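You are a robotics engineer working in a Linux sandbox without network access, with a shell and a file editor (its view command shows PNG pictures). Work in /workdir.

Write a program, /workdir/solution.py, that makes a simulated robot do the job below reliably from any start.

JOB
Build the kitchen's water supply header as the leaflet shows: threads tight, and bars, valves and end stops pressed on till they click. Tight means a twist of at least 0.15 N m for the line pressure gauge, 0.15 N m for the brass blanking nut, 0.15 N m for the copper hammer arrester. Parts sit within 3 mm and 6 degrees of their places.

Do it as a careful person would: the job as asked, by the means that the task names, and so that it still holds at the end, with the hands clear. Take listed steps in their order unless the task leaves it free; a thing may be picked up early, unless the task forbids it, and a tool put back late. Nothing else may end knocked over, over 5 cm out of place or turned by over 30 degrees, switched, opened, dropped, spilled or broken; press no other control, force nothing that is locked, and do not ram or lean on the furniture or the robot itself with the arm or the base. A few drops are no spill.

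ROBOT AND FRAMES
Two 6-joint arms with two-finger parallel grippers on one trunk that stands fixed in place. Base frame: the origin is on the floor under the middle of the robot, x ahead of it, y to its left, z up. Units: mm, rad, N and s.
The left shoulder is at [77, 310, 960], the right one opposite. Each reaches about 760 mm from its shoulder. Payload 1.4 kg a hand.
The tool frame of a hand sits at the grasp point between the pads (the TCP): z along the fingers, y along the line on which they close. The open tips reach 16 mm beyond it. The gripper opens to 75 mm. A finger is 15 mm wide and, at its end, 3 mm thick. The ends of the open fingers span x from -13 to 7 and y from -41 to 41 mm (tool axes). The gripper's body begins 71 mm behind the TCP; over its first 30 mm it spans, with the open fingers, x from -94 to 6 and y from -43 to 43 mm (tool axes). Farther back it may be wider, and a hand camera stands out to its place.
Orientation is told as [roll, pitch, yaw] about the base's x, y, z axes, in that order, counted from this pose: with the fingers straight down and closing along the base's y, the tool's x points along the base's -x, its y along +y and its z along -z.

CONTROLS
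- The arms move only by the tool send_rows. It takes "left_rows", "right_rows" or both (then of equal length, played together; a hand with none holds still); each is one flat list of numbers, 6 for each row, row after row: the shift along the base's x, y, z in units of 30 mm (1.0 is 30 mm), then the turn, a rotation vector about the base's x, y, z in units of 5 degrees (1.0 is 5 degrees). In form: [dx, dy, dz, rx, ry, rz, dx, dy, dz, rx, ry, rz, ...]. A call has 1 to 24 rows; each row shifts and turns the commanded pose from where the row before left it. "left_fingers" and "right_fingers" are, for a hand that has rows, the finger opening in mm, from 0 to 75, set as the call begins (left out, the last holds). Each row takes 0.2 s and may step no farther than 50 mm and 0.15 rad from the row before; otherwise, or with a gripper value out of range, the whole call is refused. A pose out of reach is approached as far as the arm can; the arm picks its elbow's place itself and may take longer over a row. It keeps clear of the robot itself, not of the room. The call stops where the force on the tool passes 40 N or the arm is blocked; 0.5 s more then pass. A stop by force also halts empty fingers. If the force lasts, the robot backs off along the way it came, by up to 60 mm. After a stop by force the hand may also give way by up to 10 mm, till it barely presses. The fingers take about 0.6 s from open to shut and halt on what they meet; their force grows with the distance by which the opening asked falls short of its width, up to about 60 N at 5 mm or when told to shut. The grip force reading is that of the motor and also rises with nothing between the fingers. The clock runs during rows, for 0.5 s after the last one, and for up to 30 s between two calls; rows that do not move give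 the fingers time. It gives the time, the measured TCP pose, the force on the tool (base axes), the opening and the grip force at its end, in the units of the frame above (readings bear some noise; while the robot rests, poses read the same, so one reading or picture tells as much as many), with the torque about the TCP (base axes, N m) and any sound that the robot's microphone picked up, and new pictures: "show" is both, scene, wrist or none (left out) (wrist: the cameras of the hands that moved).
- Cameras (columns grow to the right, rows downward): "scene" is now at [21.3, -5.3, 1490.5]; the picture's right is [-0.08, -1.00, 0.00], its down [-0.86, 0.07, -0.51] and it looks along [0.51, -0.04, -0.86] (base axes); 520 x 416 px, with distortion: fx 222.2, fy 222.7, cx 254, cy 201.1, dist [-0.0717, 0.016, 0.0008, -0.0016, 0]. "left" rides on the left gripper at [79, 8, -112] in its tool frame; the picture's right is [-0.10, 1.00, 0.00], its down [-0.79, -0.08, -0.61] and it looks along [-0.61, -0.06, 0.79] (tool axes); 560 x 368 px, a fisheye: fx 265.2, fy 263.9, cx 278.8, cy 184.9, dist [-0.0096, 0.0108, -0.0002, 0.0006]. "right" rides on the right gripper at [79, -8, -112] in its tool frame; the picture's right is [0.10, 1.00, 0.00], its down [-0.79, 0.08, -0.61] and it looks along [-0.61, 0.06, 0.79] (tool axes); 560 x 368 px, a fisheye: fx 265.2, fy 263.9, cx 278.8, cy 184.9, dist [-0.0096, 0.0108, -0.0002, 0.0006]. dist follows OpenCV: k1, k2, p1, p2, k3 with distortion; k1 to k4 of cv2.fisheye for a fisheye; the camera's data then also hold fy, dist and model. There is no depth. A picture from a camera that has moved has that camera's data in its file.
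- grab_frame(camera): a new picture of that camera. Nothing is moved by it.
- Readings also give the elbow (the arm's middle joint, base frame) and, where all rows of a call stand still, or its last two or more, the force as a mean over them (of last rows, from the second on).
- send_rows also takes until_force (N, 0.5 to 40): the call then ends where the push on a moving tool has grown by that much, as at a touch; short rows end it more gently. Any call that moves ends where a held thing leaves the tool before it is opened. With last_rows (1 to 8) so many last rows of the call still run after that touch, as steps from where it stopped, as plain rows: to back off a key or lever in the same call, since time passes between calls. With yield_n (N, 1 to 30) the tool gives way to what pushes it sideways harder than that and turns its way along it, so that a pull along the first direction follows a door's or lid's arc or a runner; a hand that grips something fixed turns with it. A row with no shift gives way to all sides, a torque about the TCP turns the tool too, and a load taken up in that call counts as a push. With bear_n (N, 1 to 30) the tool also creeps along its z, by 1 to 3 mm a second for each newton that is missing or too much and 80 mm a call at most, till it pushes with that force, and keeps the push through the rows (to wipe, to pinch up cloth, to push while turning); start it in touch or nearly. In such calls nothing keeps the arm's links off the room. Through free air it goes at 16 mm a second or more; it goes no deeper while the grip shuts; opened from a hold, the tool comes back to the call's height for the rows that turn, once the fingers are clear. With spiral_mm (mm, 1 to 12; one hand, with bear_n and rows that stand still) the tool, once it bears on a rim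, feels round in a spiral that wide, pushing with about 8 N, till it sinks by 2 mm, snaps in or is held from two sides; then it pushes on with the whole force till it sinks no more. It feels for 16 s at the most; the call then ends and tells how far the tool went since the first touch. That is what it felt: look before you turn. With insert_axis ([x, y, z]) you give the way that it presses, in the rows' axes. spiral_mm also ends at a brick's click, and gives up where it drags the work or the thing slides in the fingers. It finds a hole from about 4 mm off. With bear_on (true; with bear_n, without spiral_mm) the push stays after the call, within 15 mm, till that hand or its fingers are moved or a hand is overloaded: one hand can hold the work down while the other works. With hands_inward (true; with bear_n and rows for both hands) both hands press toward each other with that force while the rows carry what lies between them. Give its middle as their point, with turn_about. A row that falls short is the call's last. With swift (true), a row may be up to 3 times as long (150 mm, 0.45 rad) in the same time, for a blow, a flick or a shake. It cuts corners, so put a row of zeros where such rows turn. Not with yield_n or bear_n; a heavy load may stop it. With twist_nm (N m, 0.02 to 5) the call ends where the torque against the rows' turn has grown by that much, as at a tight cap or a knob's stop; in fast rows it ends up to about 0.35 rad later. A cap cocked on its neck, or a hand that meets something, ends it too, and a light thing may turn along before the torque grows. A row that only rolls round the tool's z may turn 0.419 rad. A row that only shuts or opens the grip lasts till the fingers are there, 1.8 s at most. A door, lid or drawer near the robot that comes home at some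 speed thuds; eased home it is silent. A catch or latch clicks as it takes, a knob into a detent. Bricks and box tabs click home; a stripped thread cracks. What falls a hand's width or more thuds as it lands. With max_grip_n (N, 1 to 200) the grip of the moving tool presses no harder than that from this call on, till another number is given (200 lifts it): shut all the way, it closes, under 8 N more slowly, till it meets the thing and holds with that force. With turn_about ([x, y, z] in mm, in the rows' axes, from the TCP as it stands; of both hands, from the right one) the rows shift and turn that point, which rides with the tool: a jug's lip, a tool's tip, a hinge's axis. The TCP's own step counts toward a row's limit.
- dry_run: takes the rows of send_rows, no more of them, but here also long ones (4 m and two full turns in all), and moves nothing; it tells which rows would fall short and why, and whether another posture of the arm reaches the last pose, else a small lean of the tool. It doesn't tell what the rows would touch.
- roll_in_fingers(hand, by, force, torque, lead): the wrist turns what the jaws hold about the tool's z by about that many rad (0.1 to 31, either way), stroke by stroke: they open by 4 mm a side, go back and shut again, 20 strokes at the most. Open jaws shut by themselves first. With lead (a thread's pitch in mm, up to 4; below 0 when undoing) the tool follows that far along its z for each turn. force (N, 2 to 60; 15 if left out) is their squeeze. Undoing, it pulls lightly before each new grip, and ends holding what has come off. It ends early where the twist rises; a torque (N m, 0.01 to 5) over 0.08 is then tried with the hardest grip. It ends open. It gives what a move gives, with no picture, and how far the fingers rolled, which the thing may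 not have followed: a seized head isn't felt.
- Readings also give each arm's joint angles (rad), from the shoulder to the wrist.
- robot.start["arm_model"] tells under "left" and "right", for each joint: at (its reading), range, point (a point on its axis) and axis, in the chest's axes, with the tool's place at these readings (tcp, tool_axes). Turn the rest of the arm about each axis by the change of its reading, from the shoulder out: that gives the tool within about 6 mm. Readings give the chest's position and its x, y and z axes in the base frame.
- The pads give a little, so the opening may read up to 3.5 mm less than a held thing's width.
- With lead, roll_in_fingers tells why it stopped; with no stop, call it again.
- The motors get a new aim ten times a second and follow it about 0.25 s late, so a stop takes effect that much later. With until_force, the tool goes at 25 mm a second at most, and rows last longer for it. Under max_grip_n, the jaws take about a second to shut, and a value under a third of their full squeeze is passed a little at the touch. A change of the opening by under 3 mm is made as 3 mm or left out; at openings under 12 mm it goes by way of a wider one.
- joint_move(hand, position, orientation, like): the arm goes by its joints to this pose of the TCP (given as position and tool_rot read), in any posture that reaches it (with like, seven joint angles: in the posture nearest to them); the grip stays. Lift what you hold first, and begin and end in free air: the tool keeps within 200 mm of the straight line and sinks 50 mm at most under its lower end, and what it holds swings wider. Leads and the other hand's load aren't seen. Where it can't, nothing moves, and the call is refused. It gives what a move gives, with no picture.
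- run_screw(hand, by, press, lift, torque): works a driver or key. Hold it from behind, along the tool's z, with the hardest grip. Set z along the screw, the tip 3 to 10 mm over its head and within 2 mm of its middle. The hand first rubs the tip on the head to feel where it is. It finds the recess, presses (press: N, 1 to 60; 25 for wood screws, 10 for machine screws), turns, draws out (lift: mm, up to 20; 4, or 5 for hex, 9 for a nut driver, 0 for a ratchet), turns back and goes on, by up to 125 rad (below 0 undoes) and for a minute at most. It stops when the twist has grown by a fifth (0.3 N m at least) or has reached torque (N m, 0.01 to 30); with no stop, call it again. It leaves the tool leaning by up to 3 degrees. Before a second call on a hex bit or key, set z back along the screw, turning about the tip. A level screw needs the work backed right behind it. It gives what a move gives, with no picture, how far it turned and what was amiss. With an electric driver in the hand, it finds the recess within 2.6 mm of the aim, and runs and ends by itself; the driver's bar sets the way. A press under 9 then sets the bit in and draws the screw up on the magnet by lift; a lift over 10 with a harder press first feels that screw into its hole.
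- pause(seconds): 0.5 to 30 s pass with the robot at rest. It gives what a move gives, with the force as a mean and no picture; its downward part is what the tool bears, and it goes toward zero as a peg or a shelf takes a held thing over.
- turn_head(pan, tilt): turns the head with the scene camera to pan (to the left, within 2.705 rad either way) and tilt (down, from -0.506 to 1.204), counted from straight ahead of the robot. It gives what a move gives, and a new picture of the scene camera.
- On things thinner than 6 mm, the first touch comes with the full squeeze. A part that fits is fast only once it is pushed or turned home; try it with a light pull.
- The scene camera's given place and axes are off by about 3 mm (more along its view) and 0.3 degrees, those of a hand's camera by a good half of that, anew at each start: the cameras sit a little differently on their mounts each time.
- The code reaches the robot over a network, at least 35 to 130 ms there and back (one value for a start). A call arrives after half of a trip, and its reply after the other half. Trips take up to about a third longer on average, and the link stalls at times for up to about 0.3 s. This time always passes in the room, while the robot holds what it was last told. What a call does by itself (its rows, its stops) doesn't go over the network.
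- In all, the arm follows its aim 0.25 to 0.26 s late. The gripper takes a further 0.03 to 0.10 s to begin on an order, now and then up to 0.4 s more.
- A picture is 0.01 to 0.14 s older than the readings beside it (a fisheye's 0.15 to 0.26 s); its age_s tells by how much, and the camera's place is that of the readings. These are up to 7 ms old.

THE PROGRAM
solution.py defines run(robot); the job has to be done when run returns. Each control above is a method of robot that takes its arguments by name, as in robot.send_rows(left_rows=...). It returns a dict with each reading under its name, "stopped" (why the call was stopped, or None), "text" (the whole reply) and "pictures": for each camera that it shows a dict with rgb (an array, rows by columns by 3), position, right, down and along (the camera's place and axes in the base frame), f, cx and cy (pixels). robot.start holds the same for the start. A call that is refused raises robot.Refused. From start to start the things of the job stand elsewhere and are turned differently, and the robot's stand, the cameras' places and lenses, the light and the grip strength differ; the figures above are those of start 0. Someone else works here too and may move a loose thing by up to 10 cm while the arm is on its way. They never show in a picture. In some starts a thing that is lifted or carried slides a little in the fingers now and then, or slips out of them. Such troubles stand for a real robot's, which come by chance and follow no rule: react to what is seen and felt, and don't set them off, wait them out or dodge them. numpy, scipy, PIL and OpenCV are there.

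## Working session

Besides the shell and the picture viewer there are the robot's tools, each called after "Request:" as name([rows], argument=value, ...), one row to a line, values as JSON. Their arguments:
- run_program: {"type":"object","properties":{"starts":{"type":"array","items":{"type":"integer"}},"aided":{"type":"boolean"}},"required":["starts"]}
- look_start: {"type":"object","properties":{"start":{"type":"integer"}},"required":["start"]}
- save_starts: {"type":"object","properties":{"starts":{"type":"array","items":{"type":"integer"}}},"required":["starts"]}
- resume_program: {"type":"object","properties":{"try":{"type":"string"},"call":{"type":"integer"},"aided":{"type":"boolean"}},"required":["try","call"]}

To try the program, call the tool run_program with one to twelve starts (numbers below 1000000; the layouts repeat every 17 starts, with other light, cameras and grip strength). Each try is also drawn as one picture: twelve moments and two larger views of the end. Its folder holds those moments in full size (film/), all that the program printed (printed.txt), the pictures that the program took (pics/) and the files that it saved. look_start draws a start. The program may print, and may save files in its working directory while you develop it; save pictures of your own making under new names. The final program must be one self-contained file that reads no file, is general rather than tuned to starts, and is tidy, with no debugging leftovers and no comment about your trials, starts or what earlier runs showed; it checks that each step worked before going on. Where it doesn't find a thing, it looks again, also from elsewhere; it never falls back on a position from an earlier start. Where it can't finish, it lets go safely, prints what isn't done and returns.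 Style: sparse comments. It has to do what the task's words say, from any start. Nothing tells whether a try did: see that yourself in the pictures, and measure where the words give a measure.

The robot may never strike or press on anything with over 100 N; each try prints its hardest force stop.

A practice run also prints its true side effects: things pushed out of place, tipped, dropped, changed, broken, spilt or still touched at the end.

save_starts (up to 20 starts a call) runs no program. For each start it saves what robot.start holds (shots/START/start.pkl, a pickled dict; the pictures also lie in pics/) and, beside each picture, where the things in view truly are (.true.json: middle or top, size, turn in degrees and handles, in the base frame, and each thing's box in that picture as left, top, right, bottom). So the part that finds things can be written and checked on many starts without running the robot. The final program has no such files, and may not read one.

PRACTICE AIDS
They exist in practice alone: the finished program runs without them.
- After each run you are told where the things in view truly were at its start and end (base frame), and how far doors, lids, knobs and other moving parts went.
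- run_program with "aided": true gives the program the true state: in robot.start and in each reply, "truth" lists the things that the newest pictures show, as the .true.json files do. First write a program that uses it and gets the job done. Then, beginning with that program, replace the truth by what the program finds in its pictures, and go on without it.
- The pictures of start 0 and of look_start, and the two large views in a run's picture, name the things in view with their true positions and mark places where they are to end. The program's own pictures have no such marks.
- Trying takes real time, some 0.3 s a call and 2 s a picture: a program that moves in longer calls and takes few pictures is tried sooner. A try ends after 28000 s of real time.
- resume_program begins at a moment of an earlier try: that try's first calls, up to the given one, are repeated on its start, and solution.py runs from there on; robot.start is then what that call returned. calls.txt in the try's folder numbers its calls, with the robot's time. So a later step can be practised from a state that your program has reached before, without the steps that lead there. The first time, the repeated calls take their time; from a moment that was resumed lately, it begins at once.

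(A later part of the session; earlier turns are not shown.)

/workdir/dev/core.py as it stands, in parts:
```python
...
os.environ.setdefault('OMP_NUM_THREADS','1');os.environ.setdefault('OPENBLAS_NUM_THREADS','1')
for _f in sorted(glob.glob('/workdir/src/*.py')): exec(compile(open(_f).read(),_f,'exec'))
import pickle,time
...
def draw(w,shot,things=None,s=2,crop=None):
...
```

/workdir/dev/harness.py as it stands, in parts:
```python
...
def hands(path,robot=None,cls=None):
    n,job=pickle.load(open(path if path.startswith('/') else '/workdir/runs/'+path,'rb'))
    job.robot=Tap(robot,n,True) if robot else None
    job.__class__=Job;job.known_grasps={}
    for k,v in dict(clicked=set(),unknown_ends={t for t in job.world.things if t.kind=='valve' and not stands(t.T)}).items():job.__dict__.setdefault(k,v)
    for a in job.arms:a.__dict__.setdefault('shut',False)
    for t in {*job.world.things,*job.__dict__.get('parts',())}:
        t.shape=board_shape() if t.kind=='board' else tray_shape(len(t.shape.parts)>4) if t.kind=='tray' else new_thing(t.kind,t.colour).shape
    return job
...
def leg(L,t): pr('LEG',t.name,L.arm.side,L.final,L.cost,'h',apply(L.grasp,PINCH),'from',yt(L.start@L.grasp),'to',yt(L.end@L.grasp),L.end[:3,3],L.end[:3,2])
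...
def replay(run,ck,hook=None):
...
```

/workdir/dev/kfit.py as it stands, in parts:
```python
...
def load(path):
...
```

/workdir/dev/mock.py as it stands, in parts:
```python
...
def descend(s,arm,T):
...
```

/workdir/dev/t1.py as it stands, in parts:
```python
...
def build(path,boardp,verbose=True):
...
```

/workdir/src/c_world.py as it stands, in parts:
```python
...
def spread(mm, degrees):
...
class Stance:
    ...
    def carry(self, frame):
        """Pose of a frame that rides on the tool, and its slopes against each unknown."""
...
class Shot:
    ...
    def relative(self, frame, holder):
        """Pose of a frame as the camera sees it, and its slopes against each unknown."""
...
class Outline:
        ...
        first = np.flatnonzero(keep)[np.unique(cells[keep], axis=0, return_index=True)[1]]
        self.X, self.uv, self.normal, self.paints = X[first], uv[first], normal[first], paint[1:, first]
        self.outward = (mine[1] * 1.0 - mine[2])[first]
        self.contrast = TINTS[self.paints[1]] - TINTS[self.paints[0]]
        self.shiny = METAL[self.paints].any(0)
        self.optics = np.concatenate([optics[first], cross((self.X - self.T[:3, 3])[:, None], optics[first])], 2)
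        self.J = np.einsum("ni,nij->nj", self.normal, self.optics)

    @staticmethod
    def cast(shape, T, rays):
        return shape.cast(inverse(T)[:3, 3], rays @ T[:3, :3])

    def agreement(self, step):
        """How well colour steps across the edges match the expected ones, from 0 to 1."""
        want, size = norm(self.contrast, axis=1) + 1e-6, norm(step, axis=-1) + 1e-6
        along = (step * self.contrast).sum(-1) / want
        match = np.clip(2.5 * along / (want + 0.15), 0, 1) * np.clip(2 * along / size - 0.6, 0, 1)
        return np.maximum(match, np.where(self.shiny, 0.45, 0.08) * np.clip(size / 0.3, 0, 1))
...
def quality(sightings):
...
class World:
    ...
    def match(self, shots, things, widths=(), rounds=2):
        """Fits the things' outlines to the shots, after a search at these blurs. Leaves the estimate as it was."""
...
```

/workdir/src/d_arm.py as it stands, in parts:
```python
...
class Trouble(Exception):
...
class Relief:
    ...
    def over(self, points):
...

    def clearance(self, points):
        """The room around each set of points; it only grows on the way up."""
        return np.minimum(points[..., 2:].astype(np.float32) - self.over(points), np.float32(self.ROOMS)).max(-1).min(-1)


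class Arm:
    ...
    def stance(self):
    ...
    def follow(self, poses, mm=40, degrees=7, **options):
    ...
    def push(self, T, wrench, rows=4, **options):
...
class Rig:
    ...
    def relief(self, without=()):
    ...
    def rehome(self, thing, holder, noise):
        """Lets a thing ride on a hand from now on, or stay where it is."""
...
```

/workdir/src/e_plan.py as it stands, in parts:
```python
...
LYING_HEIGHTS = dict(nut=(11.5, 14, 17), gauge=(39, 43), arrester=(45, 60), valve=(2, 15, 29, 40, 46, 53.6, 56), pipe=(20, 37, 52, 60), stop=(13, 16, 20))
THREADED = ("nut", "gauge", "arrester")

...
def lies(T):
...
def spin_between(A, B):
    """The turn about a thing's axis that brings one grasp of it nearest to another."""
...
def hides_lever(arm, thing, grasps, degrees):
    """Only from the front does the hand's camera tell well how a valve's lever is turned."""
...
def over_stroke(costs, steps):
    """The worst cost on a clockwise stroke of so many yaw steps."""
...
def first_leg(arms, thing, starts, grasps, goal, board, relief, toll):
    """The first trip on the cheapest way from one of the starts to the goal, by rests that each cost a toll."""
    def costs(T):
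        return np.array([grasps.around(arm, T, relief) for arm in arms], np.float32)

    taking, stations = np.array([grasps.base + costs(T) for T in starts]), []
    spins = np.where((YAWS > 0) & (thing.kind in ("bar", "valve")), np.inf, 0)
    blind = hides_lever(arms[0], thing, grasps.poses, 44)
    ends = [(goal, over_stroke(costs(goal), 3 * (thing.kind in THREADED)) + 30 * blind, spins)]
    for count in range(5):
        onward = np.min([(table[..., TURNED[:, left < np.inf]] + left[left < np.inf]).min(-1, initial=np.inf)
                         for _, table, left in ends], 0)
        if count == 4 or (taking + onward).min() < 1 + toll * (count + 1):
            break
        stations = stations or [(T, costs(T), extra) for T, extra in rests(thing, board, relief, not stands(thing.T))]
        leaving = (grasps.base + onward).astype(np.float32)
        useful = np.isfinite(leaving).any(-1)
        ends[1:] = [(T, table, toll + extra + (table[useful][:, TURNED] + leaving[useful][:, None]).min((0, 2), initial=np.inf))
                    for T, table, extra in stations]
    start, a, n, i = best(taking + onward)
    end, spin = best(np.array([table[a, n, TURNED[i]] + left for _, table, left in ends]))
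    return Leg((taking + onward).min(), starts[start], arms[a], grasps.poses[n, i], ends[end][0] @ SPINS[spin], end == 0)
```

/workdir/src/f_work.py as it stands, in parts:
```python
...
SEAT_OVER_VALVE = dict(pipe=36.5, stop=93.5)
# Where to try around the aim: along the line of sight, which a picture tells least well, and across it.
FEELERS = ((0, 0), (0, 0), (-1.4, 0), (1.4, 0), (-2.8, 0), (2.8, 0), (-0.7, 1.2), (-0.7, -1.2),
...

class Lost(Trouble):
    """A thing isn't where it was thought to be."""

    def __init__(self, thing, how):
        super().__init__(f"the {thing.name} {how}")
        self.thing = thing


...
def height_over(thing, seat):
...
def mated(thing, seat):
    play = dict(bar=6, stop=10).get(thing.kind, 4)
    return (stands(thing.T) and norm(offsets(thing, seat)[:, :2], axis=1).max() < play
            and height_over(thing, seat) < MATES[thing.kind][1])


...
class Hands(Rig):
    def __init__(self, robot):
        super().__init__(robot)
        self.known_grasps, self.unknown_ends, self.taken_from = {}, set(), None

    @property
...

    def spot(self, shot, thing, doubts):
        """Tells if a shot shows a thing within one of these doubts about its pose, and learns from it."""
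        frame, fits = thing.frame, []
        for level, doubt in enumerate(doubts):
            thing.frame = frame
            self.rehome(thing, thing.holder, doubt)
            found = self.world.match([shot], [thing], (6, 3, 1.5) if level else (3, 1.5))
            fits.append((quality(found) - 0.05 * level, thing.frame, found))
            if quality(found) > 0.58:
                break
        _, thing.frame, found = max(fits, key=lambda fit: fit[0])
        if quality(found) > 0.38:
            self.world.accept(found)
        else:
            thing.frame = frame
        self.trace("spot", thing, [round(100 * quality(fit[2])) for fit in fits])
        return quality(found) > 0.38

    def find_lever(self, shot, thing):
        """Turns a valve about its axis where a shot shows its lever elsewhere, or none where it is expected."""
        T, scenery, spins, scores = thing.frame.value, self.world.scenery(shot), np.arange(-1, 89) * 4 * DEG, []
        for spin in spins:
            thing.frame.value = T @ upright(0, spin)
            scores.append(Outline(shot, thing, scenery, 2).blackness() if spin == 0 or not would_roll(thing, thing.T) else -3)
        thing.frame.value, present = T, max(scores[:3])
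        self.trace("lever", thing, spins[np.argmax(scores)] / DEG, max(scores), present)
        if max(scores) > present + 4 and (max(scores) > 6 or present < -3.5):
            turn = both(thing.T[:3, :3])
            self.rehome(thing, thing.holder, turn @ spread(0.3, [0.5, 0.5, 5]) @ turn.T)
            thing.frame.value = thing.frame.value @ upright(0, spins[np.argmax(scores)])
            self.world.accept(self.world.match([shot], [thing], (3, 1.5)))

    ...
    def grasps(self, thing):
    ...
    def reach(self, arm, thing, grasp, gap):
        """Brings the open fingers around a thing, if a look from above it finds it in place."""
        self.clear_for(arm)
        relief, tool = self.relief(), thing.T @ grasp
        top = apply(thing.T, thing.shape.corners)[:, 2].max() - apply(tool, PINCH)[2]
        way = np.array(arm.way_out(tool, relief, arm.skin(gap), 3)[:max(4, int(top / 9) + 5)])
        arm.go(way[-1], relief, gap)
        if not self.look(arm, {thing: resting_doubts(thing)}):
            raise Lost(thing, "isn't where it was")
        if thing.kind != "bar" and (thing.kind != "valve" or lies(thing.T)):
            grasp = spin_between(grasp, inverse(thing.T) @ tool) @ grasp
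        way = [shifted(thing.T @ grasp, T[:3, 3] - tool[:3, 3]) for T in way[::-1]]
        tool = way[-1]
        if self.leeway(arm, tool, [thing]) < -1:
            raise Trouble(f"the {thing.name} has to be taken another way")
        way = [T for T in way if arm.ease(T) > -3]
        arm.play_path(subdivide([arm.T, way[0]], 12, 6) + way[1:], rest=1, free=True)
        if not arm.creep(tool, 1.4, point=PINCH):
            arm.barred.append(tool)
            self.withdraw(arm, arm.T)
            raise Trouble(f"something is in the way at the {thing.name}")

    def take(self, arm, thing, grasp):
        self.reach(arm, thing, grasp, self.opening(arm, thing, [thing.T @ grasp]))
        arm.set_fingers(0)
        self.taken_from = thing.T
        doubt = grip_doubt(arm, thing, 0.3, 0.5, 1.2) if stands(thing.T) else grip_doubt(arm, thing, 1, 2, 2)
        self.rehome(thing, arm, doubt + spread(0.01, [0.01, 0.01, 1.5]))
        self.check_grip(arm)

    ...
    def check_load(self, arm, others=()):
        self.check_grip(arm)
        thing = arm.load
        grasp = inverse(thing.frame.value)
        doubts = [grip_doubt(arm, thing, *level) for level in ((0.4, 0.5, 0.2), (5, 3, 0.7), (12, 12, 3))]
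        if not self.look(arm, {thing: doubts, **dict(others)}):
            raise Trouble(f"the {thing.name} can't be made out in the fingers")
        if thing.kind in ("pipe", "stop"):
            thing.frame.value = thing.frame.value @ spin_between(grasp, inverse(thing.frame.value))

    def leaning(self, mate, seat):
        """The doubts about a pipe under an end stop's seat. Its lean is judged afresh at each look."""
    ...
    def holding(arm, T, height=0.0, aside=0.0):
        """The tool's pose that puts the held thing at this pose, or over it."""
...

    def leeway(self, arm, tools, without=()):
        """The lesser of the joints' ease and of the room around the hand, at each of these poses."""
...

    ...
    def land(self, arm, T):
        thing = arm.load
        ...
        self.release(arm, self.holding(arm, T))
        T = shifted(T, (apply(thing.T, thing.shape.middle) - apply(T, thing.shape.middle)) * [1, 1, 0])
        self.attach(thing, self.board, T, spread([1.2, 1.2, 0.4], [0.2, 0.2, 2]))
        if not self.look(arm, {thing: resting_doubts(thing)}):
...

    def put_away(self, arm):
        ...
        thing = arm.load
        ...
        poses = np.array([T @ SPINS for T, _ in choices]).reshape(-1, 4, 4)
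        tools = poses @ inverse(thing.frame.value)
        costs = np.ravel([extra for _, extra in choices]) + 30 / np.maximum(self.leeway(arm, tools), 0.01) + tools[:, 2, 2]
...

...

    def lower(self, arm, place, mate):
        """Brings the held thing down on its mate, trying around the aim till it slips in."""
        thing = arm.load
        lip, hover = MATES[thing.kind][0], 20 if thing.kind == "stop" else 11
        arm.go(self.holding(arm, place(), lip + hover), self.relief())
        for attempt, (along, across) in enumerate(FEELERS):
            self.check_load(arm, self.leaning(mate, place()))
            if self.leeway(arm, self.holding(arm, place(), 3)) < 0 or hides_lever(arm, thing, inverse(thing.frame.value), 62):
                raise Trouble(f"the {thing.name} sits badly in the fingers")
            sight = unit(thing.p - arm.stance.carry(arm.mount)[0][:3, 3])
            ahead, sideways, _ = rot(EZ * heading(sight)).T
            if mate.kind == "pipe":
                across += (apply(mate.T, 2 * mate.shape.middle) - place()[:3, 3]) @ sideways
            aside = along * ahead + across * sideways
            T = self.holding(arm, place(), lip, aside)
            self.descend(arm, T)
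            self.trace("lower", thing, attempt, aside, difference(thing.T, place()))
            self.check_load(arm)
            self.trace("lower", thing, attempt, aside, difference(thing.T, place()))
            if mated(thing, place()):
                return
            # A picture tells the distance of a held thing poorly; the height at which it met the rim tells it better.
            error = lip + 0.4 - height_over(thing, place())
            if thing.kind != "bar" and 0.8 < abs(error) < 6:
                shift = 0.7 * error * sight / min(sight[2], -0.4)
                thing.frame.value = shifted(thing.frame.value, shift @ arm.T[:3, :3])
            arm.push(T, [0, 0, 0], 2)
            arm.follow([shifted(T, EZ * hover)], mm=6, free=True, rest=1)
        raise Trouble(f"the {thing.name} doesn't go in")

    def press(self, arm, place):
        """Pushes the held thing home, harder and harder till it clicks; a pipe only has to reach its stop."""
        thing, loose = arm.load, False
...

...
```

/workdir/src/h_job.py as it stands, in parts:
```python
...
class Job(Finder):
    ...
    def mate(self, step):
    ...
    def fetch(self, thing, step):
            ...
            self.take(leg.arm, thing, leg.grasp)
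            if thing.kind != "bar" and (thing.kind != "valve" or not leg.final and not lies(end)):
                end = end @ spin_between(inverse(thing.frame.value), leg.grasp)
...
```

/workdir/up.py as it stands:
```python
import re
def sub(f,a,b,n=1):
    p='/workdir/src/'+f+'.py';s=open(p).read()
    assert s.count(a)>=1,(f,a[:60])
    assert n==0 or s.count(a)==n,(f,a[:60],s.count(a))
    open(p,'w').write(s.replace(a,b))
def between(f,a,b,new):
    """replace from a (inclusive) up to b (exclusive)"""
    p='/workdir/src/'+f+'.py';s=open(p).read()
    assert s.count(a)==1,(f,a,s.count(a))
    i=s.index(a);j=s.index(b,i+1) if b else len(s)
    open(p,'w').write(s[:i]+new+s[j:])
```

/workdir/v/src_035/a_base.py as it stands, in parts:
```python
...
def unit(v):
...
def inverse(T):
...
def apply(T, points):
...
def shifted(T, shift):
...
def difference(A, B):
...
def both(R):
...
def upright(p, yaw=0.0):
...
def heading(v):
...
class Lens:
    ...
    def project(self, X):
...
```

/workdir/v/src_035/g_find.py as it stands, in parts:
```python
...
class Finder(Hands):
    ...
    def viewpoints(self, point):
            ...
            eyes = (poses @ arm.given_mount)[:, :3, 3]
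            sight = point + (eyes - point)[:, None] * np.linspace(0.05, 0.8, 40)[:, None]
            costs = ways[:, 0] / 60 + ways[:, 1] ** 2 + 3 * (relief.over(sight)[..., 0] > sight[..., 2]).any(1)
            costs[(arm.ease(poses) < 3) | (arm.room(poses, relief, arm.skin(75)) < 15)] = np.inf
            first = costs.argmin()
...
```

View /workdir/v/a.png

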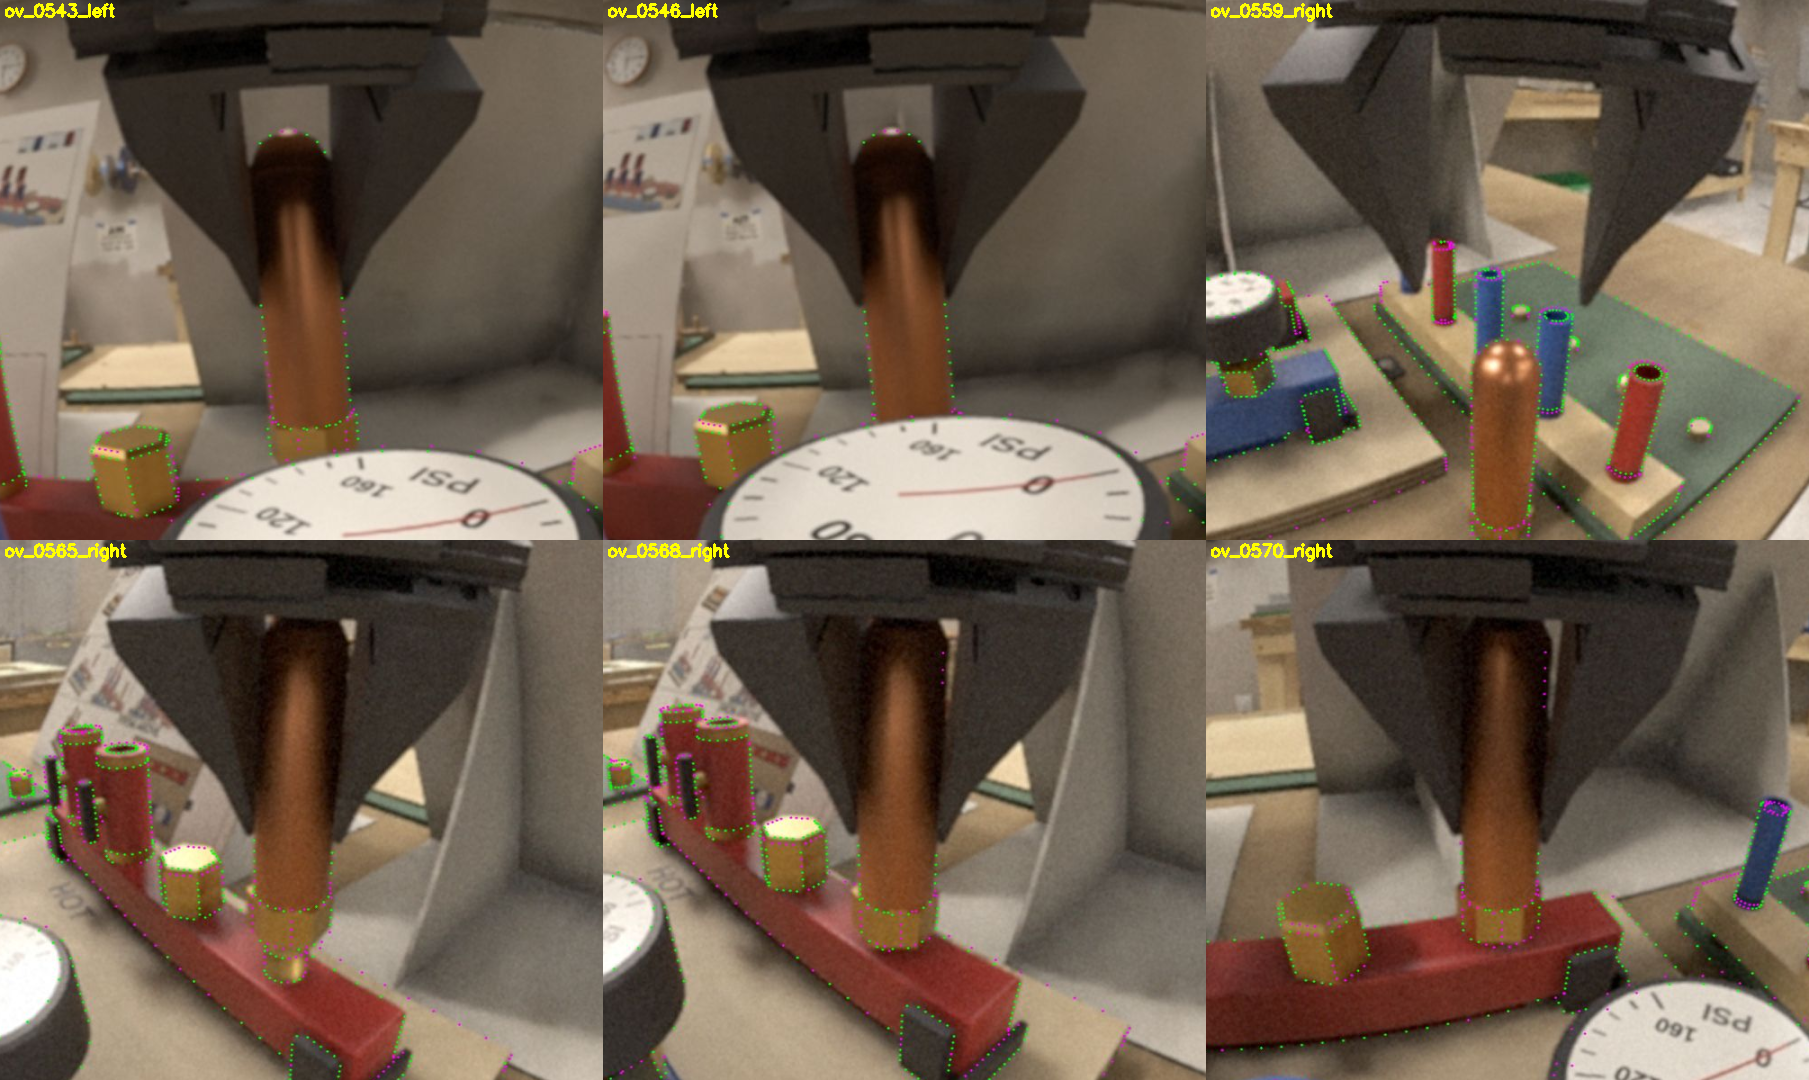

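```bash
cd /workdir && for f in runs/03[015]*/log.txt; do echo -n "$(echo $f | cut -c6-17) "; awk '/LEG arrester/,/stroke arrester/' $f | grep -E "LEG|inhand|!!" | sed -E 's/LEG arrester (\w)\w+ (\w)\w+ ([0-9.]+) h \[.* ([0-9.]+)\] from .* to (\(.*\)).*/<\1\2 \3 h\4 \5>/; s/.*q (\[[^]]*\]).*/\1/; s/^!!.*/!!/' | tr -d ',' | tr '\n' ' '; echo; done | cut -c1-230; for k in bar nut gauge valve pipe stop; do echo -n "$k: "; cat runs/035*/log.txt | grep " look .*$k q.*inhand" | sed -E 's/.*q \[([^]]*)\].*/\1/' | tr -d ',' | python3 -c "
import sys,numpy as np
R=[list(map(int,l.split())) for l in sys.stdin];print(len(R),np.percentile([max(r) for r in R],[0,2,10,50]),'wide chosen',sum(np.argmax(np.array(r)-5*np.arange(len(r)))>0 for r in R))"; done
```

```text
030_start102 <lT 1.8 h75. (-20 49)> [68] [60] [74] 
030_start108 <lF 2.6 h45. (0 25)> [67] <rT 0.4 h45. (40 44)> [65] [59] [71] 
030_start111 <lT 2.0 h75. (0 59)> [60] [61] [60] 
030_start114 <lF 2.6 h45. (0 25)> [65] <rT 0.4 h45. (40 44)> [24 69] [68] [65] 
030_start116 <lT 2.5 h75. (0 59)> [68] [64] [68] 
030_start19/ <lT 0.8 h60. (-20 45)> [58 57 61] [58] [58 66] 
030_start21/ <lF 2.4 h45. (-70 20)> [62] <rT 0.3 h45. (30 29)> [62] [61] [58 58] 
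030_start22/ <lT 0.4 h45. (-10 39)> [65] [67] [66] 
031_start119 <lT 1.8 h75. (-20 49)> [52 50 47] [50 47 51] [52 52 51] [46 43 43] [49 52 56] 
031_start121 <lT 0.8 h60. (-20 44)> [54 57 57] [52 51 58] [51 51 56] [52 55 52] [52 54 56] 
031_start123 <lF 2.4 h45. (-10 20)> [62] <rT 0.2 h45. (30 29)> [65] [65] [64] 
031_start124 <lT 0.4 h45. (-10 39)> [70] [65] [61] 
031_start125 <lF 2.6 h45. (10 25)> [66] <rT 0.4 h45. (40 44)> [62] [68] [69] 
031_start128 <lT 2.0 h75. (0 59)> [65] [60] [67] 
031_start131 <lF 2.6 h45. (10 25)> [65] <rT 0.4 h45. (40 44)> [67] [63] [69] 
031_start133 <lT 2.0 h75. (0 59)> [69] [69] [67] [67] [67] [67] [69] [67] [67] [67] [64] [67] [67] [70] [68] [63] [68] 
035_start136 <lT 1.5 h60. (0 54)> [51 56 57] [56 61] !! <rT 0.3 h45. (40 35)> [40 42 43] [37 39 49] [38 42 39] 
035_start140 <lF 2.4 h45. (-70 20)> [42 46 44] <rT 0.3 h45. (30 29)> [67] [62] [64] 
035_start141 <lT 0.4 h45. (0 39)> [63] [58 63] [61] 
035_start142 
035_start145 <lT 2.5 h75. (0 59)> [53 57 48] !! <rT 0.5 h45. (40 50)> [66] [57 58] [58] 
035_start146 <lT 0.8 h60. (-20 45)> [62] [67] [59] 
035_start148 <lF 2.6 h45. (0 25)> [63] <rT 0.4 h45. (40 44)> [65] [62] [62] 
035_start150 <lT 2.0 h75. (-1 59)> [46 47 60] [60] [65] [59] [62] 
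bar: 51 [58. 60. 62. 66.] wide chosen 0
nut: 28 [58.   58.54 60.4  64.  ] wide chosen 0
gauge: 36 [60.  60.7 64.5 68. ] wide chosen 0
valve: 103 [49. 51. 56. 65.] wide chosen 0
pipe: 88 [49.   52.22 58.   67.  ] wide chosen 4
stop: 77 [51.   51.52 58.   64.  ] wide chosen 4
```

```bash
cd /workdir/dev && sed -i "s#glob.glob('/workdir/src/\*.py')#glob.glob(os.environ.get('SRC','/workdir/src')+'/*.py')#" core.py && sed -i "s/for a in job.arms:a.__dict__.setdefault('shut',False)/for a in job.arms:a.__dict__.setdefault('shut',False);a.__dict__.setdefault('barred',[])/" harness.py && cat > t45.py <<'E'
from harness import *
run=sys.argv[1];job=replay(run,'08');Hands.trace=lambda *a:None
spot=Job.spot;rng=np.random.default_rng(1);ims=[]
def probe(s,shot,thing,doubts):
    w=s.world;frame=thing.frame;holder=thing.holder;T0=frame.value;out=[]
    if thing.kind!='arrester' or len(ims)>=int(sys.argv[2]):cv2.imwrite('/workdir/v/a.png',np.hstack(ims[-5:]));sys.exit()
    for spin in range(-30,30,6):
        state=(list(w.unknowns),w.info,w.away,w.covariance,w.random);w.random=rng
        frame.value=T0@upright(0,spin*DEG);s.rehome(thing,holder,doubts[0])
        F=w.match([shot],[thing],(3,1.5));out.append(round(100*quality(F)))
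        frame.value=T0;thing.frame=frame;w.unknowns,w.info,w.away,w.covariance,w.random=state
    print(run,s.robot.n,bool(holder),F[0].count,out);r=spot(s,shot,thing,doubts)
    uv=shot.lens.project(apply(shot.relative(thing.frame,holder)[0],EZ*15));c=np.clip(np.array([560,368])-uv,40,[520,328]).astype(int)
    crop=(c[0]-30,c[1]-40,c[0]+30,c[1]+40);a=draw(w,shot,[thing],6,crop)
    ims.append(np.vstack([a,cv2.resize(shot.rgb[::-1,::-1,::-1][crop[1]:crop[3],crop[0]:crop[2]],None,fx=6,fy=6,interpolation=cv2.INTER_CUBIC)]));return r
Job.spot=probe
job.build()
E
export SRC=/workdir/v/src_035; python3 t45.py 035_start140 3; python3 t45.py 035_start150 3; python3 t45.py 035_start136 8
```

```text
035_start140 502 False 90 [71, 72, 69, 65, 64, 66, 66, 71, 73, 72]
035_start140 507 True 57 [66, 67, 48, 42, 42, 42, 53, 62, 63, 63]
035_start140 513 False 88 [77, 76, 66, 67, 63, 77, 77, 77, 77, 76]
035_start150 727 False 39 [76, 74, 76, 76, 74, 77, 76, 74, 76, 76]
035_start150 734 True 82 [61, 62, 56, 55, 51, 45, 52, 64, 64, 61]
035_start150 737 True 86 [49, 52, 49, 53, 60, 64, 67, 59, 50, 50]
035_start136 536 False 44 [76, 77, 76, 74, 77, 76, 74, 77, 76, 74]
035_start136 543 True 63 [62, 61, 63, 49, 51, 52, 52, 59, 63, 64]
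035_start136 546 True 33 [61, 56, 57, 54, 51, 56, 57, 55, 55, 56]
the left arm can't reach [579. -85. 874.]
035_start136 556 False 41 [52, 51, 47, 52, 51, 47, 52, 51, 47, 52]
035_start136 559 False 102 [64, 64, 63, 63, 62, 58, 59, 63, 63, 62]
035_start136 565 True 59 [55, 56, 57, 48, 42, 43, 41, 47, 51, 60]
035_start136 568 True 57 [53, 53, 52, 42, 46, 38, 39, 42, 49, 50]
035_start136 570 True 59 [47, 44, 38, 38, 37, 39, 37, 43, 46, 48]
```

View /workdir/v/a.png

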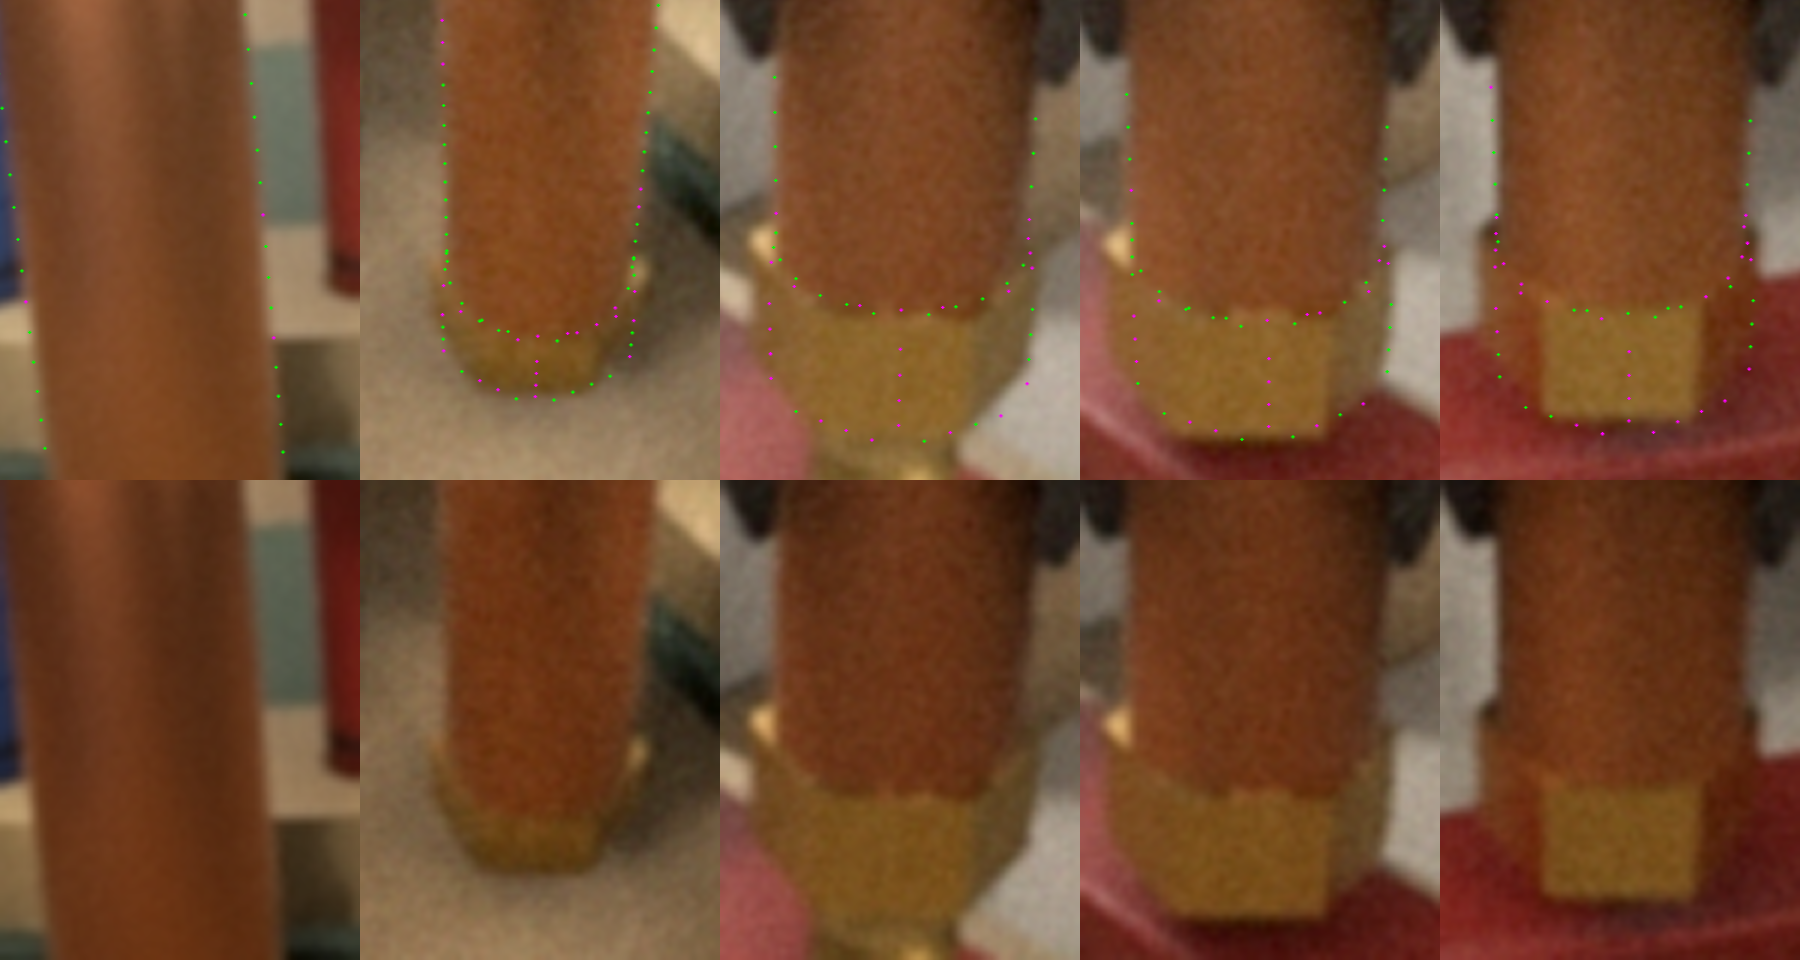

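```bash
cd /workdir && cat > dev/t46.py <<'E'
import re,sys,glob,numpy as np,collections
for f in sorted(glob.glob('/workdir/runs/'+sys.argv[1]+'*/log.txt')):
    L=[re.match(r'\s*#(\d+) t=\S+ lower (.*?) (\d+) \[(.*?)\] \[(.*?)\]',l) for l in open(f)];L=[m.groups() for m in L if m]
    P=[(a,b) for a,b in zip(L,L[1:]) if a[1:4]==b[1:4] and int(b[0])==int(a[0])+1]
    for (a,b),nx in zip(P,P[1:]+[(('','','0'),0)]):
        if a[2]!='0' or nx[0][2]!='0':print(f[14:26],a[0],a[1],a[2],'aim',a[3].split()[:2],'pre',a[4].split()[:3],'post',b[4].split()[:3],'OK' if nx[0][2]=='0' else '')
E
python3 dev/t46.py 035 | tr -d "'," | cut -c1-130
```

```text
035_start136 518 blue valve 0 aim [0. 0.] pre [0.7 1.1 18.] post [1.7 0.7 18.1] 
035_start136 524 blue valve 1 aim [0. 0.] pre [-0.8 0.2 10.3] post [-0.2 0. 10.5] OK
035_start136 809 blue pipe 0 aim [0. 0.] pre [0.2 -0.2 19.9] post [-0.2 0.5 19.6] 
035_start136 817 blue pipe 1 aim [0. 0.] pre [-2.2 -1.8 10.4] post [-3.5 -2.6 11.2] 
035_start136 823 blue pipe 2 aim [-1.2 -0.8] pre [-2. -0.8 10.1] post [-1.3 -1.2 10.2] OK
035_start140 758 stop 0 aim [0.4 -0.6] pre [2.4 0. 16.8] post [2.3 0. 17.4] 
035_start140 764 stop 1 aim [0.4 -0.5] pre [-5.7 -3.1 6.6] post [-5.3 -2.7 7.] OK
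035_start141 687 blue pipe 0 aim [0. 0.] pre [1.2 0.5 21.9] post [1.7 2.2 21.3] 
035_start141 693 blue pipe 1 aim [0. 0.] pre [-0.7 0.3 15.5] post [-0.5 0.7 15.6] OK
035_start141 714 blue pipe 0 aim [0. 0.] pre [0.7 0.9 21.4] post [0.1 0.5 21.7] 
035_start141 720 blue pipe 1 aim [0. 0.] pre [-1.2 -1.1 20.4] post [-1.6 -1. 20.6] 
035_start141 728 blue pipe 2 aim [-1. -1.] pre [-2. -1.8 6.6] post [-1.4 -1.7 7.4] OK
035_start145 900 stop 0 aim [-0.4 -0.6] pre [0.5 -1.9 17.9] post [-0.1 -1.2 17.9] 
035_start145 907 stop 1 aim [-0.6 -0.9] pre [-3.9 1. 6.9] post [-4.2 1.7 6.7] OK
035_start145 960 stop 0 aim [-0.1 0.2] pre [0.7 -0.3 17.3] post [1.2 0.1 17.4] 
035_start145 966 stop 1 aim [-0. 0.] pre [-3.4 -2.9 0.8] post [-2.6 -2.9 1.3] OK
035_start146 680 red pipe 0 aim [0. 0.] pre [0. -1.1 21.1] post [-1.5 -0.3 20.5] 
035_start146 687 red pipe 1 aim [0. 0.] pre [-1. -0.4 10.9] post [-0.9 0. 10.6] OK
035_start148 813 blue pipe 0 aim [0. 0.] pre [0.2 1.7 21.] post [0.2 2.7 21.4] 
035_start148 819 blue pipe 1 aim [0. 0.] pre [-0.3 -0.9 10.5] post [-0.4 -0.9 10.8] OK
035_start148 836 stop 0 aim [-0.2 -0.4] pre [-0.2 -1.7 17.7] post [-0.2 -2. 17.5] 
035_start148 843 stop 1 aim [-0.3 -0.7] pre [-8.4 1.8 -2.7] post [-6.1 0.7 -0.] OK
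035_start150 105 blue bar 0 aim [0. 0.] pre [0.8 -0. 19.4] post [0.9 0.9 20.1] 
035_start150 113 blue bar 1 aim [0. 0.] pre [-1.8 0.5 2.1] post [-0.8 -0.1 2.5] OK
035_start150 137 nut 0 aim [0. 0.] pre [1.1 -0.6 12.9] post [-0.4 -1.9 12.2] 
035_start150 145 nut 1 aim [0. 0.] pre [1.6 -1.3 12.9] post [2.4 -0.4 12.1] 
035_start150 151 nut 2 aim [-1.3 0.4] pre [-1.2 0.1 9.1] post [-0.7 0.1 8.6] OK
035_start150 370 gauge 0 aim [0. 0.] pre [0.6 0.7 12.1] post [1.6 -1.5 12.] 
035_start150 377 gauge 1 aim [0. 0.] pre [2.2 0.2 11.2] post [2.3 -0. 12.] 
035_start150 383 gauge 2 aim [-0.9 -1.1] pre [-1.2 -0.3 9.5] post [-0.6 -1.3 10.5] 
035_start150 389 gauge 3 aim [0.9 1.1] pre [0.8 1.3 11.2] post [1.6 0.8 12.] 
035_start150 397 gauge 4 aim [-1.8 -2.2] pre [-0.6 -2.2 11.6] post [-0.3 -2.7 11.9] 
035_start150 404 gauge 5 aim [1.8 2.2] pre [1.6 2.7 10.8] post [2.8 1.4 11.9] 
035_start150 410 gauge 6 aim [-1.4 0.2] pre [-0.6 0.3 4.9] post [-0.2 -0.6 5.6] OK
035_start150 736 arrester 0 aim [0. 0.] pre [2.1 0.1 11.1] post [0.1 1.3 12.1] 
035_start150 743 arrester 1 aim [0. 0.] pre [-4.1 2.2 4.4] post [-1.2 0.5 5.7] OK
035_start150 921 blue pipe 0 aim [0. 0.] pre [0.9 1.3 20.6] post [1.7 1.5 21.8] 
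035_start150 928 blue pipe 1 aim [0. 0.] pre [0.3 0.3 20.7] post [0.7 0.2 21.3] 
035_start150 934 blue pipe 2 aim [-1.2 -0.8] pre [-2.6 0. 7.3] post [-1.7 -1.3 7.9] OK
035_start150 972 stop 0 aim [-0.2 -0.3] pre [0. -1.9 17.9] post [0.1 -1.7 17.2] 
035_start150 979 stop 1 aim [-0.1 -0.1] pre [1.8 -1. 18.1] post [1.8 -1.2 17.7] 
035_start150 986 stop 2 aim [-1.4 0.3] pre [-6.2 2.6 2.] post [-5.5 1.6 2.2] OK
035_start150 1004 stop 0 aim [0. 0.] pre [-1. -0.8 17.1] post [-1.2 -1. 17.8] 
035_start150 1010 stop 1 aim [0. 0.] pre [-3.3 0.3 8.9] post [-3.3 -0. 8.6] OK
035_start150 1068 stop 0 aim [-0.3 -0.] pre [-0. -0.5 16.9] post [-0.2 -1. 17.4] 
035_start150 1074 stop 1 aim [-0.1 -0.] pre [-2.1 1.1 2.1] post [-2.2 0.6 1.6] OK
```

```bash
cd /workdir && python3 - <<'E'
from up import *
between('f_work','# Where to try around the aim','\n\nclass Lost','''# Where a mate may lie from the aim: along the line of sight, which a picture tells least well, and across it.
MISSES = np.array(list(itertools.product(np.arange(-15, 16) * 0.3, np.arange(-7, 8) * 0.3)))
''')
sub('f_work','play = dict(bar=6, stop=10)','play = dict(bar=6, pipe=5, stop=10)')
between('f_work','    def lower(self, arm, place, mate):','    def press(','''    def lower(self, arm, place, mate):
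        """Brings the held thing down on its mate, trying the likeliest spots till it slips in."""
        thing = arm.load
        lip, hover = MATES[thing.kind][0], 20 if thing.kind == "stop" else 11
        chances = np.exp(-0.5 * norm(MISSES / [1.6, 0.8], axis=1) ** 1.5)
        arm.go(self.holding(arm, place(), lip + hover), self.relief())
        for _ in range(14):
            self.check_load(arm, self.leaning(mate, place()))
            if self.leeway(arm, self.holding(arm, place(), 3)) < 0 or hides_lever(arm, thing, inverse(thing.frame.value), 62):
                raise Trouble(f"the {thing.name} sits badly in the fingers")
            sight = unit(thing.p - arm.stance.carry(arm.mount)[0][:3, 3])
            axes = rot(EZ * heading(sight))[:, :2]
            lean = (apply(mate.T, 2 * mate.shape.middle) - place()[:3, 3]) @ axes * [0, mate.kind == "pipe"]
            T = self.holding(arm, place(), lip, axes @ (MISSES[chances.argmax()] + lean))
            self.descend(arm, T)
            self.trace("lower", thing, _, axes @ (MISSES[chances.argmax()] + lean), difference(thing.T, place()))
            self.check_load(arm)
            self.trace("lower", thing, _, axes @ (MISSES[chances.argmax()] + lean), difference(thing.T, place()))
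            if mated(thing, place()):
                return
            # A picture tells the distance of a held thing poorly; the height at which it met the rim tells it better.
            error = lip + 0.4 - height_over(thing, place())
            if thing.kind != "bar" and 0.8 < abs(error) < 6:
                shift = 0.7 * error * sight / min(sight[2], -0.4)
                thing.frame.value = shifted(thing.frame.value, shift @ arm.T[:3, :3])
            landed = (thing.p - place()[:3, 3]) @ axes - lean
            chances *= 1 - 0.7 * np.exp(-0.5 * norm(MISSES - landed, axis=1) ** 2)
            arm.push(T, [0, 0, 0], 2)
            arm.follow([shifted(T, EZ * hover)], mm=6, free=True, rest=1)
        raise Trouble(f"the {thing.name} doesn't go in")

''')
between('f_work','    def spot(self, shot, thing, doubts):','        _, thing.frame, found = max(fits','''    def spot(self, shot, thing, doubts):
        """Tells if a shot shows a thing within one of these doubts about its pose, and learns from it."""
        frame, fits = thing.frame, []
        spins = (0, 20, 40) if thing.kind in THREADED else (0,)
        for (level, doubt), spin in itertools.product(enumerate(doubts), spins):
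            thing.frame = frame
            self.rehome(thing, thing.holder, doubt)
            if spin:
                self.respin(thing, spin * DEG)
            found = self.world.match([shot], [thing], (6, 3, 1.5) if level else (3, 1.5))
            fits.append((quality(found) - 0.05 * level - 0.02 * (spin > 0), thing.frame, found))
            if spin == spins[-1] and max(quality(fit[2]) for fit in fits) > 0.58:
                break
''')
sub('f_work','''    def spot(self, shot, thing, doubts):''','''    def respin(self, thing, angle):
        turn = both(thing.T[:3, :3])
        self.rehome(thing, thing.holder, turn @ spread(0.2, [0.3, 0.3, 5]) @ turn.T)
        thing.frame.value = thing.frame.value @ upright(0, angle)

    def spot(self, shot, thing, doubts):''')
sub('f_work','''            turn = both(thing.T[:3, :3])
            self.rehome(thing, thing.holder, turn @ spread(0.3, [0.5, 0.5, 5]) @ turn.T)
            thing.frame.value = thing.frame.value @ upright(0, spins[np.argmax(scores)])
''','''            self.respin(thing, spins[np.argmax(scores)])
''')
sub('f_work','''        grasp = inverse(thing.frame.value)
        doubts = [grip''','''        doubts = [grip''')
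sub('f_work','''        if thing.kind in ("pipe", "stop"):
            thing.frame.value = thing.frame.value @ spin_between(grasp, inverse(thing.frame.value))
''','')
between('f_work','    @staticmethod\n    def holding(','    def leeway(','''    def holding(self, arm, T, height=0.0, aside=0.0):
        """The tool's pose that puts the held thing at this pose, or over it; a round thing may end turned."""
        grasp = inverse(arm.load.frame.value)
        if arm.load.kind not in KEYED:
            grasp = spin_between(grasp, self.planned_grasp) @ grasp
        return shifted(T, EZ * height + aside) @ grasp

''')
sub('f_work','''        self.known_grasps, self.unknown_ends, self.taken_from = {}, set(), None
''','''        self.known_grasps, self.unknown_ends = {}, set()
        self.taken_from = self.planned_grasp = None
''')
sub('f_work','''        self.taken_from = thing.T
''','''        self.taken_from, self.planned_grasp = thing.T, grasp
''')
sub('f_work','''        T = shifted(T, (apply(thing.T, thing.shape.middle) - apply(T, thing.shape.middle)) * [1, 1, 0])
''','''        T = T @ spin_between(inverse(thing.T), inverse(T))
        T = shifted(T, (apply(thing.T, thing.shape.middle) - apply(T, thing.shape.middle)) * [1, 1, 0])
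''')
sub('f_work','tools = poses @ inverse(thing.frame.value)','tools = poses @ self.holding(arm, np.eye(4))')
sub('f_work','''if thing.kind != "bar" and (thing.kind != "valve" or lies(thing.T)):''','''if thing.kind not in KEYED or thing.kind == "valve" and lies(thing.T):''')
sub('e_plan','''THREADED = ("nut", "gauge", "arrester")''','''THREADED, KEYED = ("nut", "gauge", "arrester"), ("bar", "valve")''')
sub('e_plan','''(thing.kind in ("bar", "valve")), np.inf, 0)''','''(thing.kind in KEYED), np.inf, 0)''')
sub('e_plan','''    blind = hides_lever(arms[0], thing, grasps.poses, 44)
    ends = [(goal, over_stroke(costs(goal), 3 * (thing.kind in THREADED)) + 30 * blind, spins)]''','''    eyes = (goal @ grasps.poses @ arms[0].given_mount)[..., :3, 3]
    blind = 30 * hides_lever(arms[0], thing, grasps.poses, 44) + 1.5 * relief.hides(apply(goal, EZ * 22), eyes)
    ends = [(goal, over_stroke(costs(goal), 3 * (thing.kind in THREADED)) + blind, spins)]''')
sub('d_arm','''    def clearance(self, points):''','''    def hides(self, point, eyes):
        sight = point + (eyes - point)[..., None, :] * np.linspace(0.05, 0.8, 40)[:, None]
        return (self.over(sight)[..., 0] > sight[..., 2]).any(-1)

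    def clearance(self, points):''')
sub('g_find','''            sight = point + (eyes - point)[:, None] * np.linspace(0.05, 0.8, 40)[:, None]
            costs = ways[:, 0] / 60 + ways[:, 1] ** 2 + 3 * (relief.over(sight)[..., 0] > sight[..., 2]).any(1)
''','''            costs = ways[:, 0] / 60 + ways[:, 1] ** 2 + 3 * relief.hides(point, eyes)
''')
sub('h_job','''if thing.kind != "bar" and (thing.kind != "valve" or not leg.final and not lies(end)):''','''if thing.kind == "valve" and not leg.final and not lies(end):''')
E
grep -n "taken_from" src/*.py; cat > /tmp/s.py <<'E'
import numpy as np,itertools
from numpy.linalg import norm
M=np.array(list(itertools.product(np.arange(-15, 16) * 0.3, np.arange(-7, 8) * 0.3)))
c=np.exp(-0.5 * norm(M / [1.6, 0.8], axis=1) ** 1.5);o=[]
for i in range(14):
    a=M[c.argmax()];o.append(tuple(a.round(1).tolist()));c*=1-.7*np.exp(-.5*norm(M-a,axis=1)**2)
print(o)
E
python3 /tmp/s.py; cd dev;  timeout 500 python3 mock.py 025_start74/ck_stock.pkl 2>&1 | grep -E "LEG|Error|line" | cut -c1-150
```

```text
src/f_work.py:70:        self.taken_from = self.planned_grasp = None
src/f_work.py:195:        self.taken_from, self.planned_grasp = thing.T, grasp
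src/f_work.py:268:        choices = rests(thing, self.board, self.relief(), True) + [(self.taken_from, np.where(YAWS > 0, np.inf, 20))]
[(0.0, 0.0), (-1.5, 0.0), (1.5, 0.0), (-2.7, 0.0), (2.7, 0.0), (0.0, -0.9), (0.0, 1.2), (-1.5, -1.2), (1.8, -1.2), (-1.8, 1.2), (1.8, 1.2), (-3.9, 0.0), (3.9, 0.0), (0.6, -1.8)]
LEG red bar left True 0.4 h [-30.   0.  41.] from (64, 45) to (-20, 45) [638.4  -0.7 765.9] [-0. -0.  1.]
LEG red bar left True 0.4 h [-30.   0.  41.] from (44, 45) to (-40, 45) [638.4  -0.7 765.9] [-0. -0.  1.]
LEG red bar left True 0.5 h [-30.   0.  41.] from (84, 45) to (0, 45) [638.4  -0.7 765.9] [-0. -0.  1.]
LEG red bar left True 0.5 h [-30.   0.  41.] from (24, 50) to (-60, 50) [638.4  -0.7 765.9] [-0. -0.  1.]
LEG red bar left True 1.0 h [-30.   0.  41.] from (14, 65) to (-70, 65) [638.4  -0.7 765.9] [-0. -0.  1.]
LEG blue bar right False 2.7 h [-30.   0.  41.] from (-110, 27) to (50, 35) [ 518.4 -510.6  739.5] [0. 0. 1.]
LEG blue bar right False 2.8 h [-30.   0.  41.] from (-100, -3) to (-120, 5) [ 518.4 -510.6  739.5] [0. 0. 1.]
LEG blue bar right False 2.8 h [-30.   0.  41.] from (80, 8) to (60, 0) [ 518.4 -510.6  739.5] [0. 0. 1.]
LEG blue bar right False 2.8 h [-30.   0.  41.] from (-81, 7) to (-100, 15) [ 518.4 -510.6  739.5] [0. 0. 1.]
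LEG blue bar right False 2.9 h [30.  0. 41.] from (-91, 22) to (70, 30) [ 518.4 -510.6  739.5] [0. 0. 1.]
LEG blue bar right False 2.9 h [-30.   0.  41.] from (60, 18) to (40, 10) [ 518.4 -510.6  739.5] [0. 0. 1.]
LEG blue bar right False 2.9 h [-30.   0.  41.] from (-61, 9, 5) to (-80, 15) [ 518.4 -510.6  739.5] [0. 0. 1.]
LEG blue bar right False 2.9 h [-30.   0.  41.] from (-91, 22) to (-110, 30) [ 518.4 -510.6  739.5] [0. 0. 1.]
LEG blue bar right False 2.9 h [-30.   0.  41.] from (-71, 23, 4) to (-90, 30) [ 518.4 -510.6  739.5] [0. 0. 1.]
LEG blue bar right False 2.9 h [-30.   0.  41.] from (40, 21, 5) to (20, 15) [ 518.4 -510.6  739.5] [0. 0. 1.]
  File "/workdir/dev/mock.py", line 33, in <module>
  File "/workdir/dev/harness.py", line 69, in _build
  File "/workdir/src/h_job.py", line 164, in mount
```

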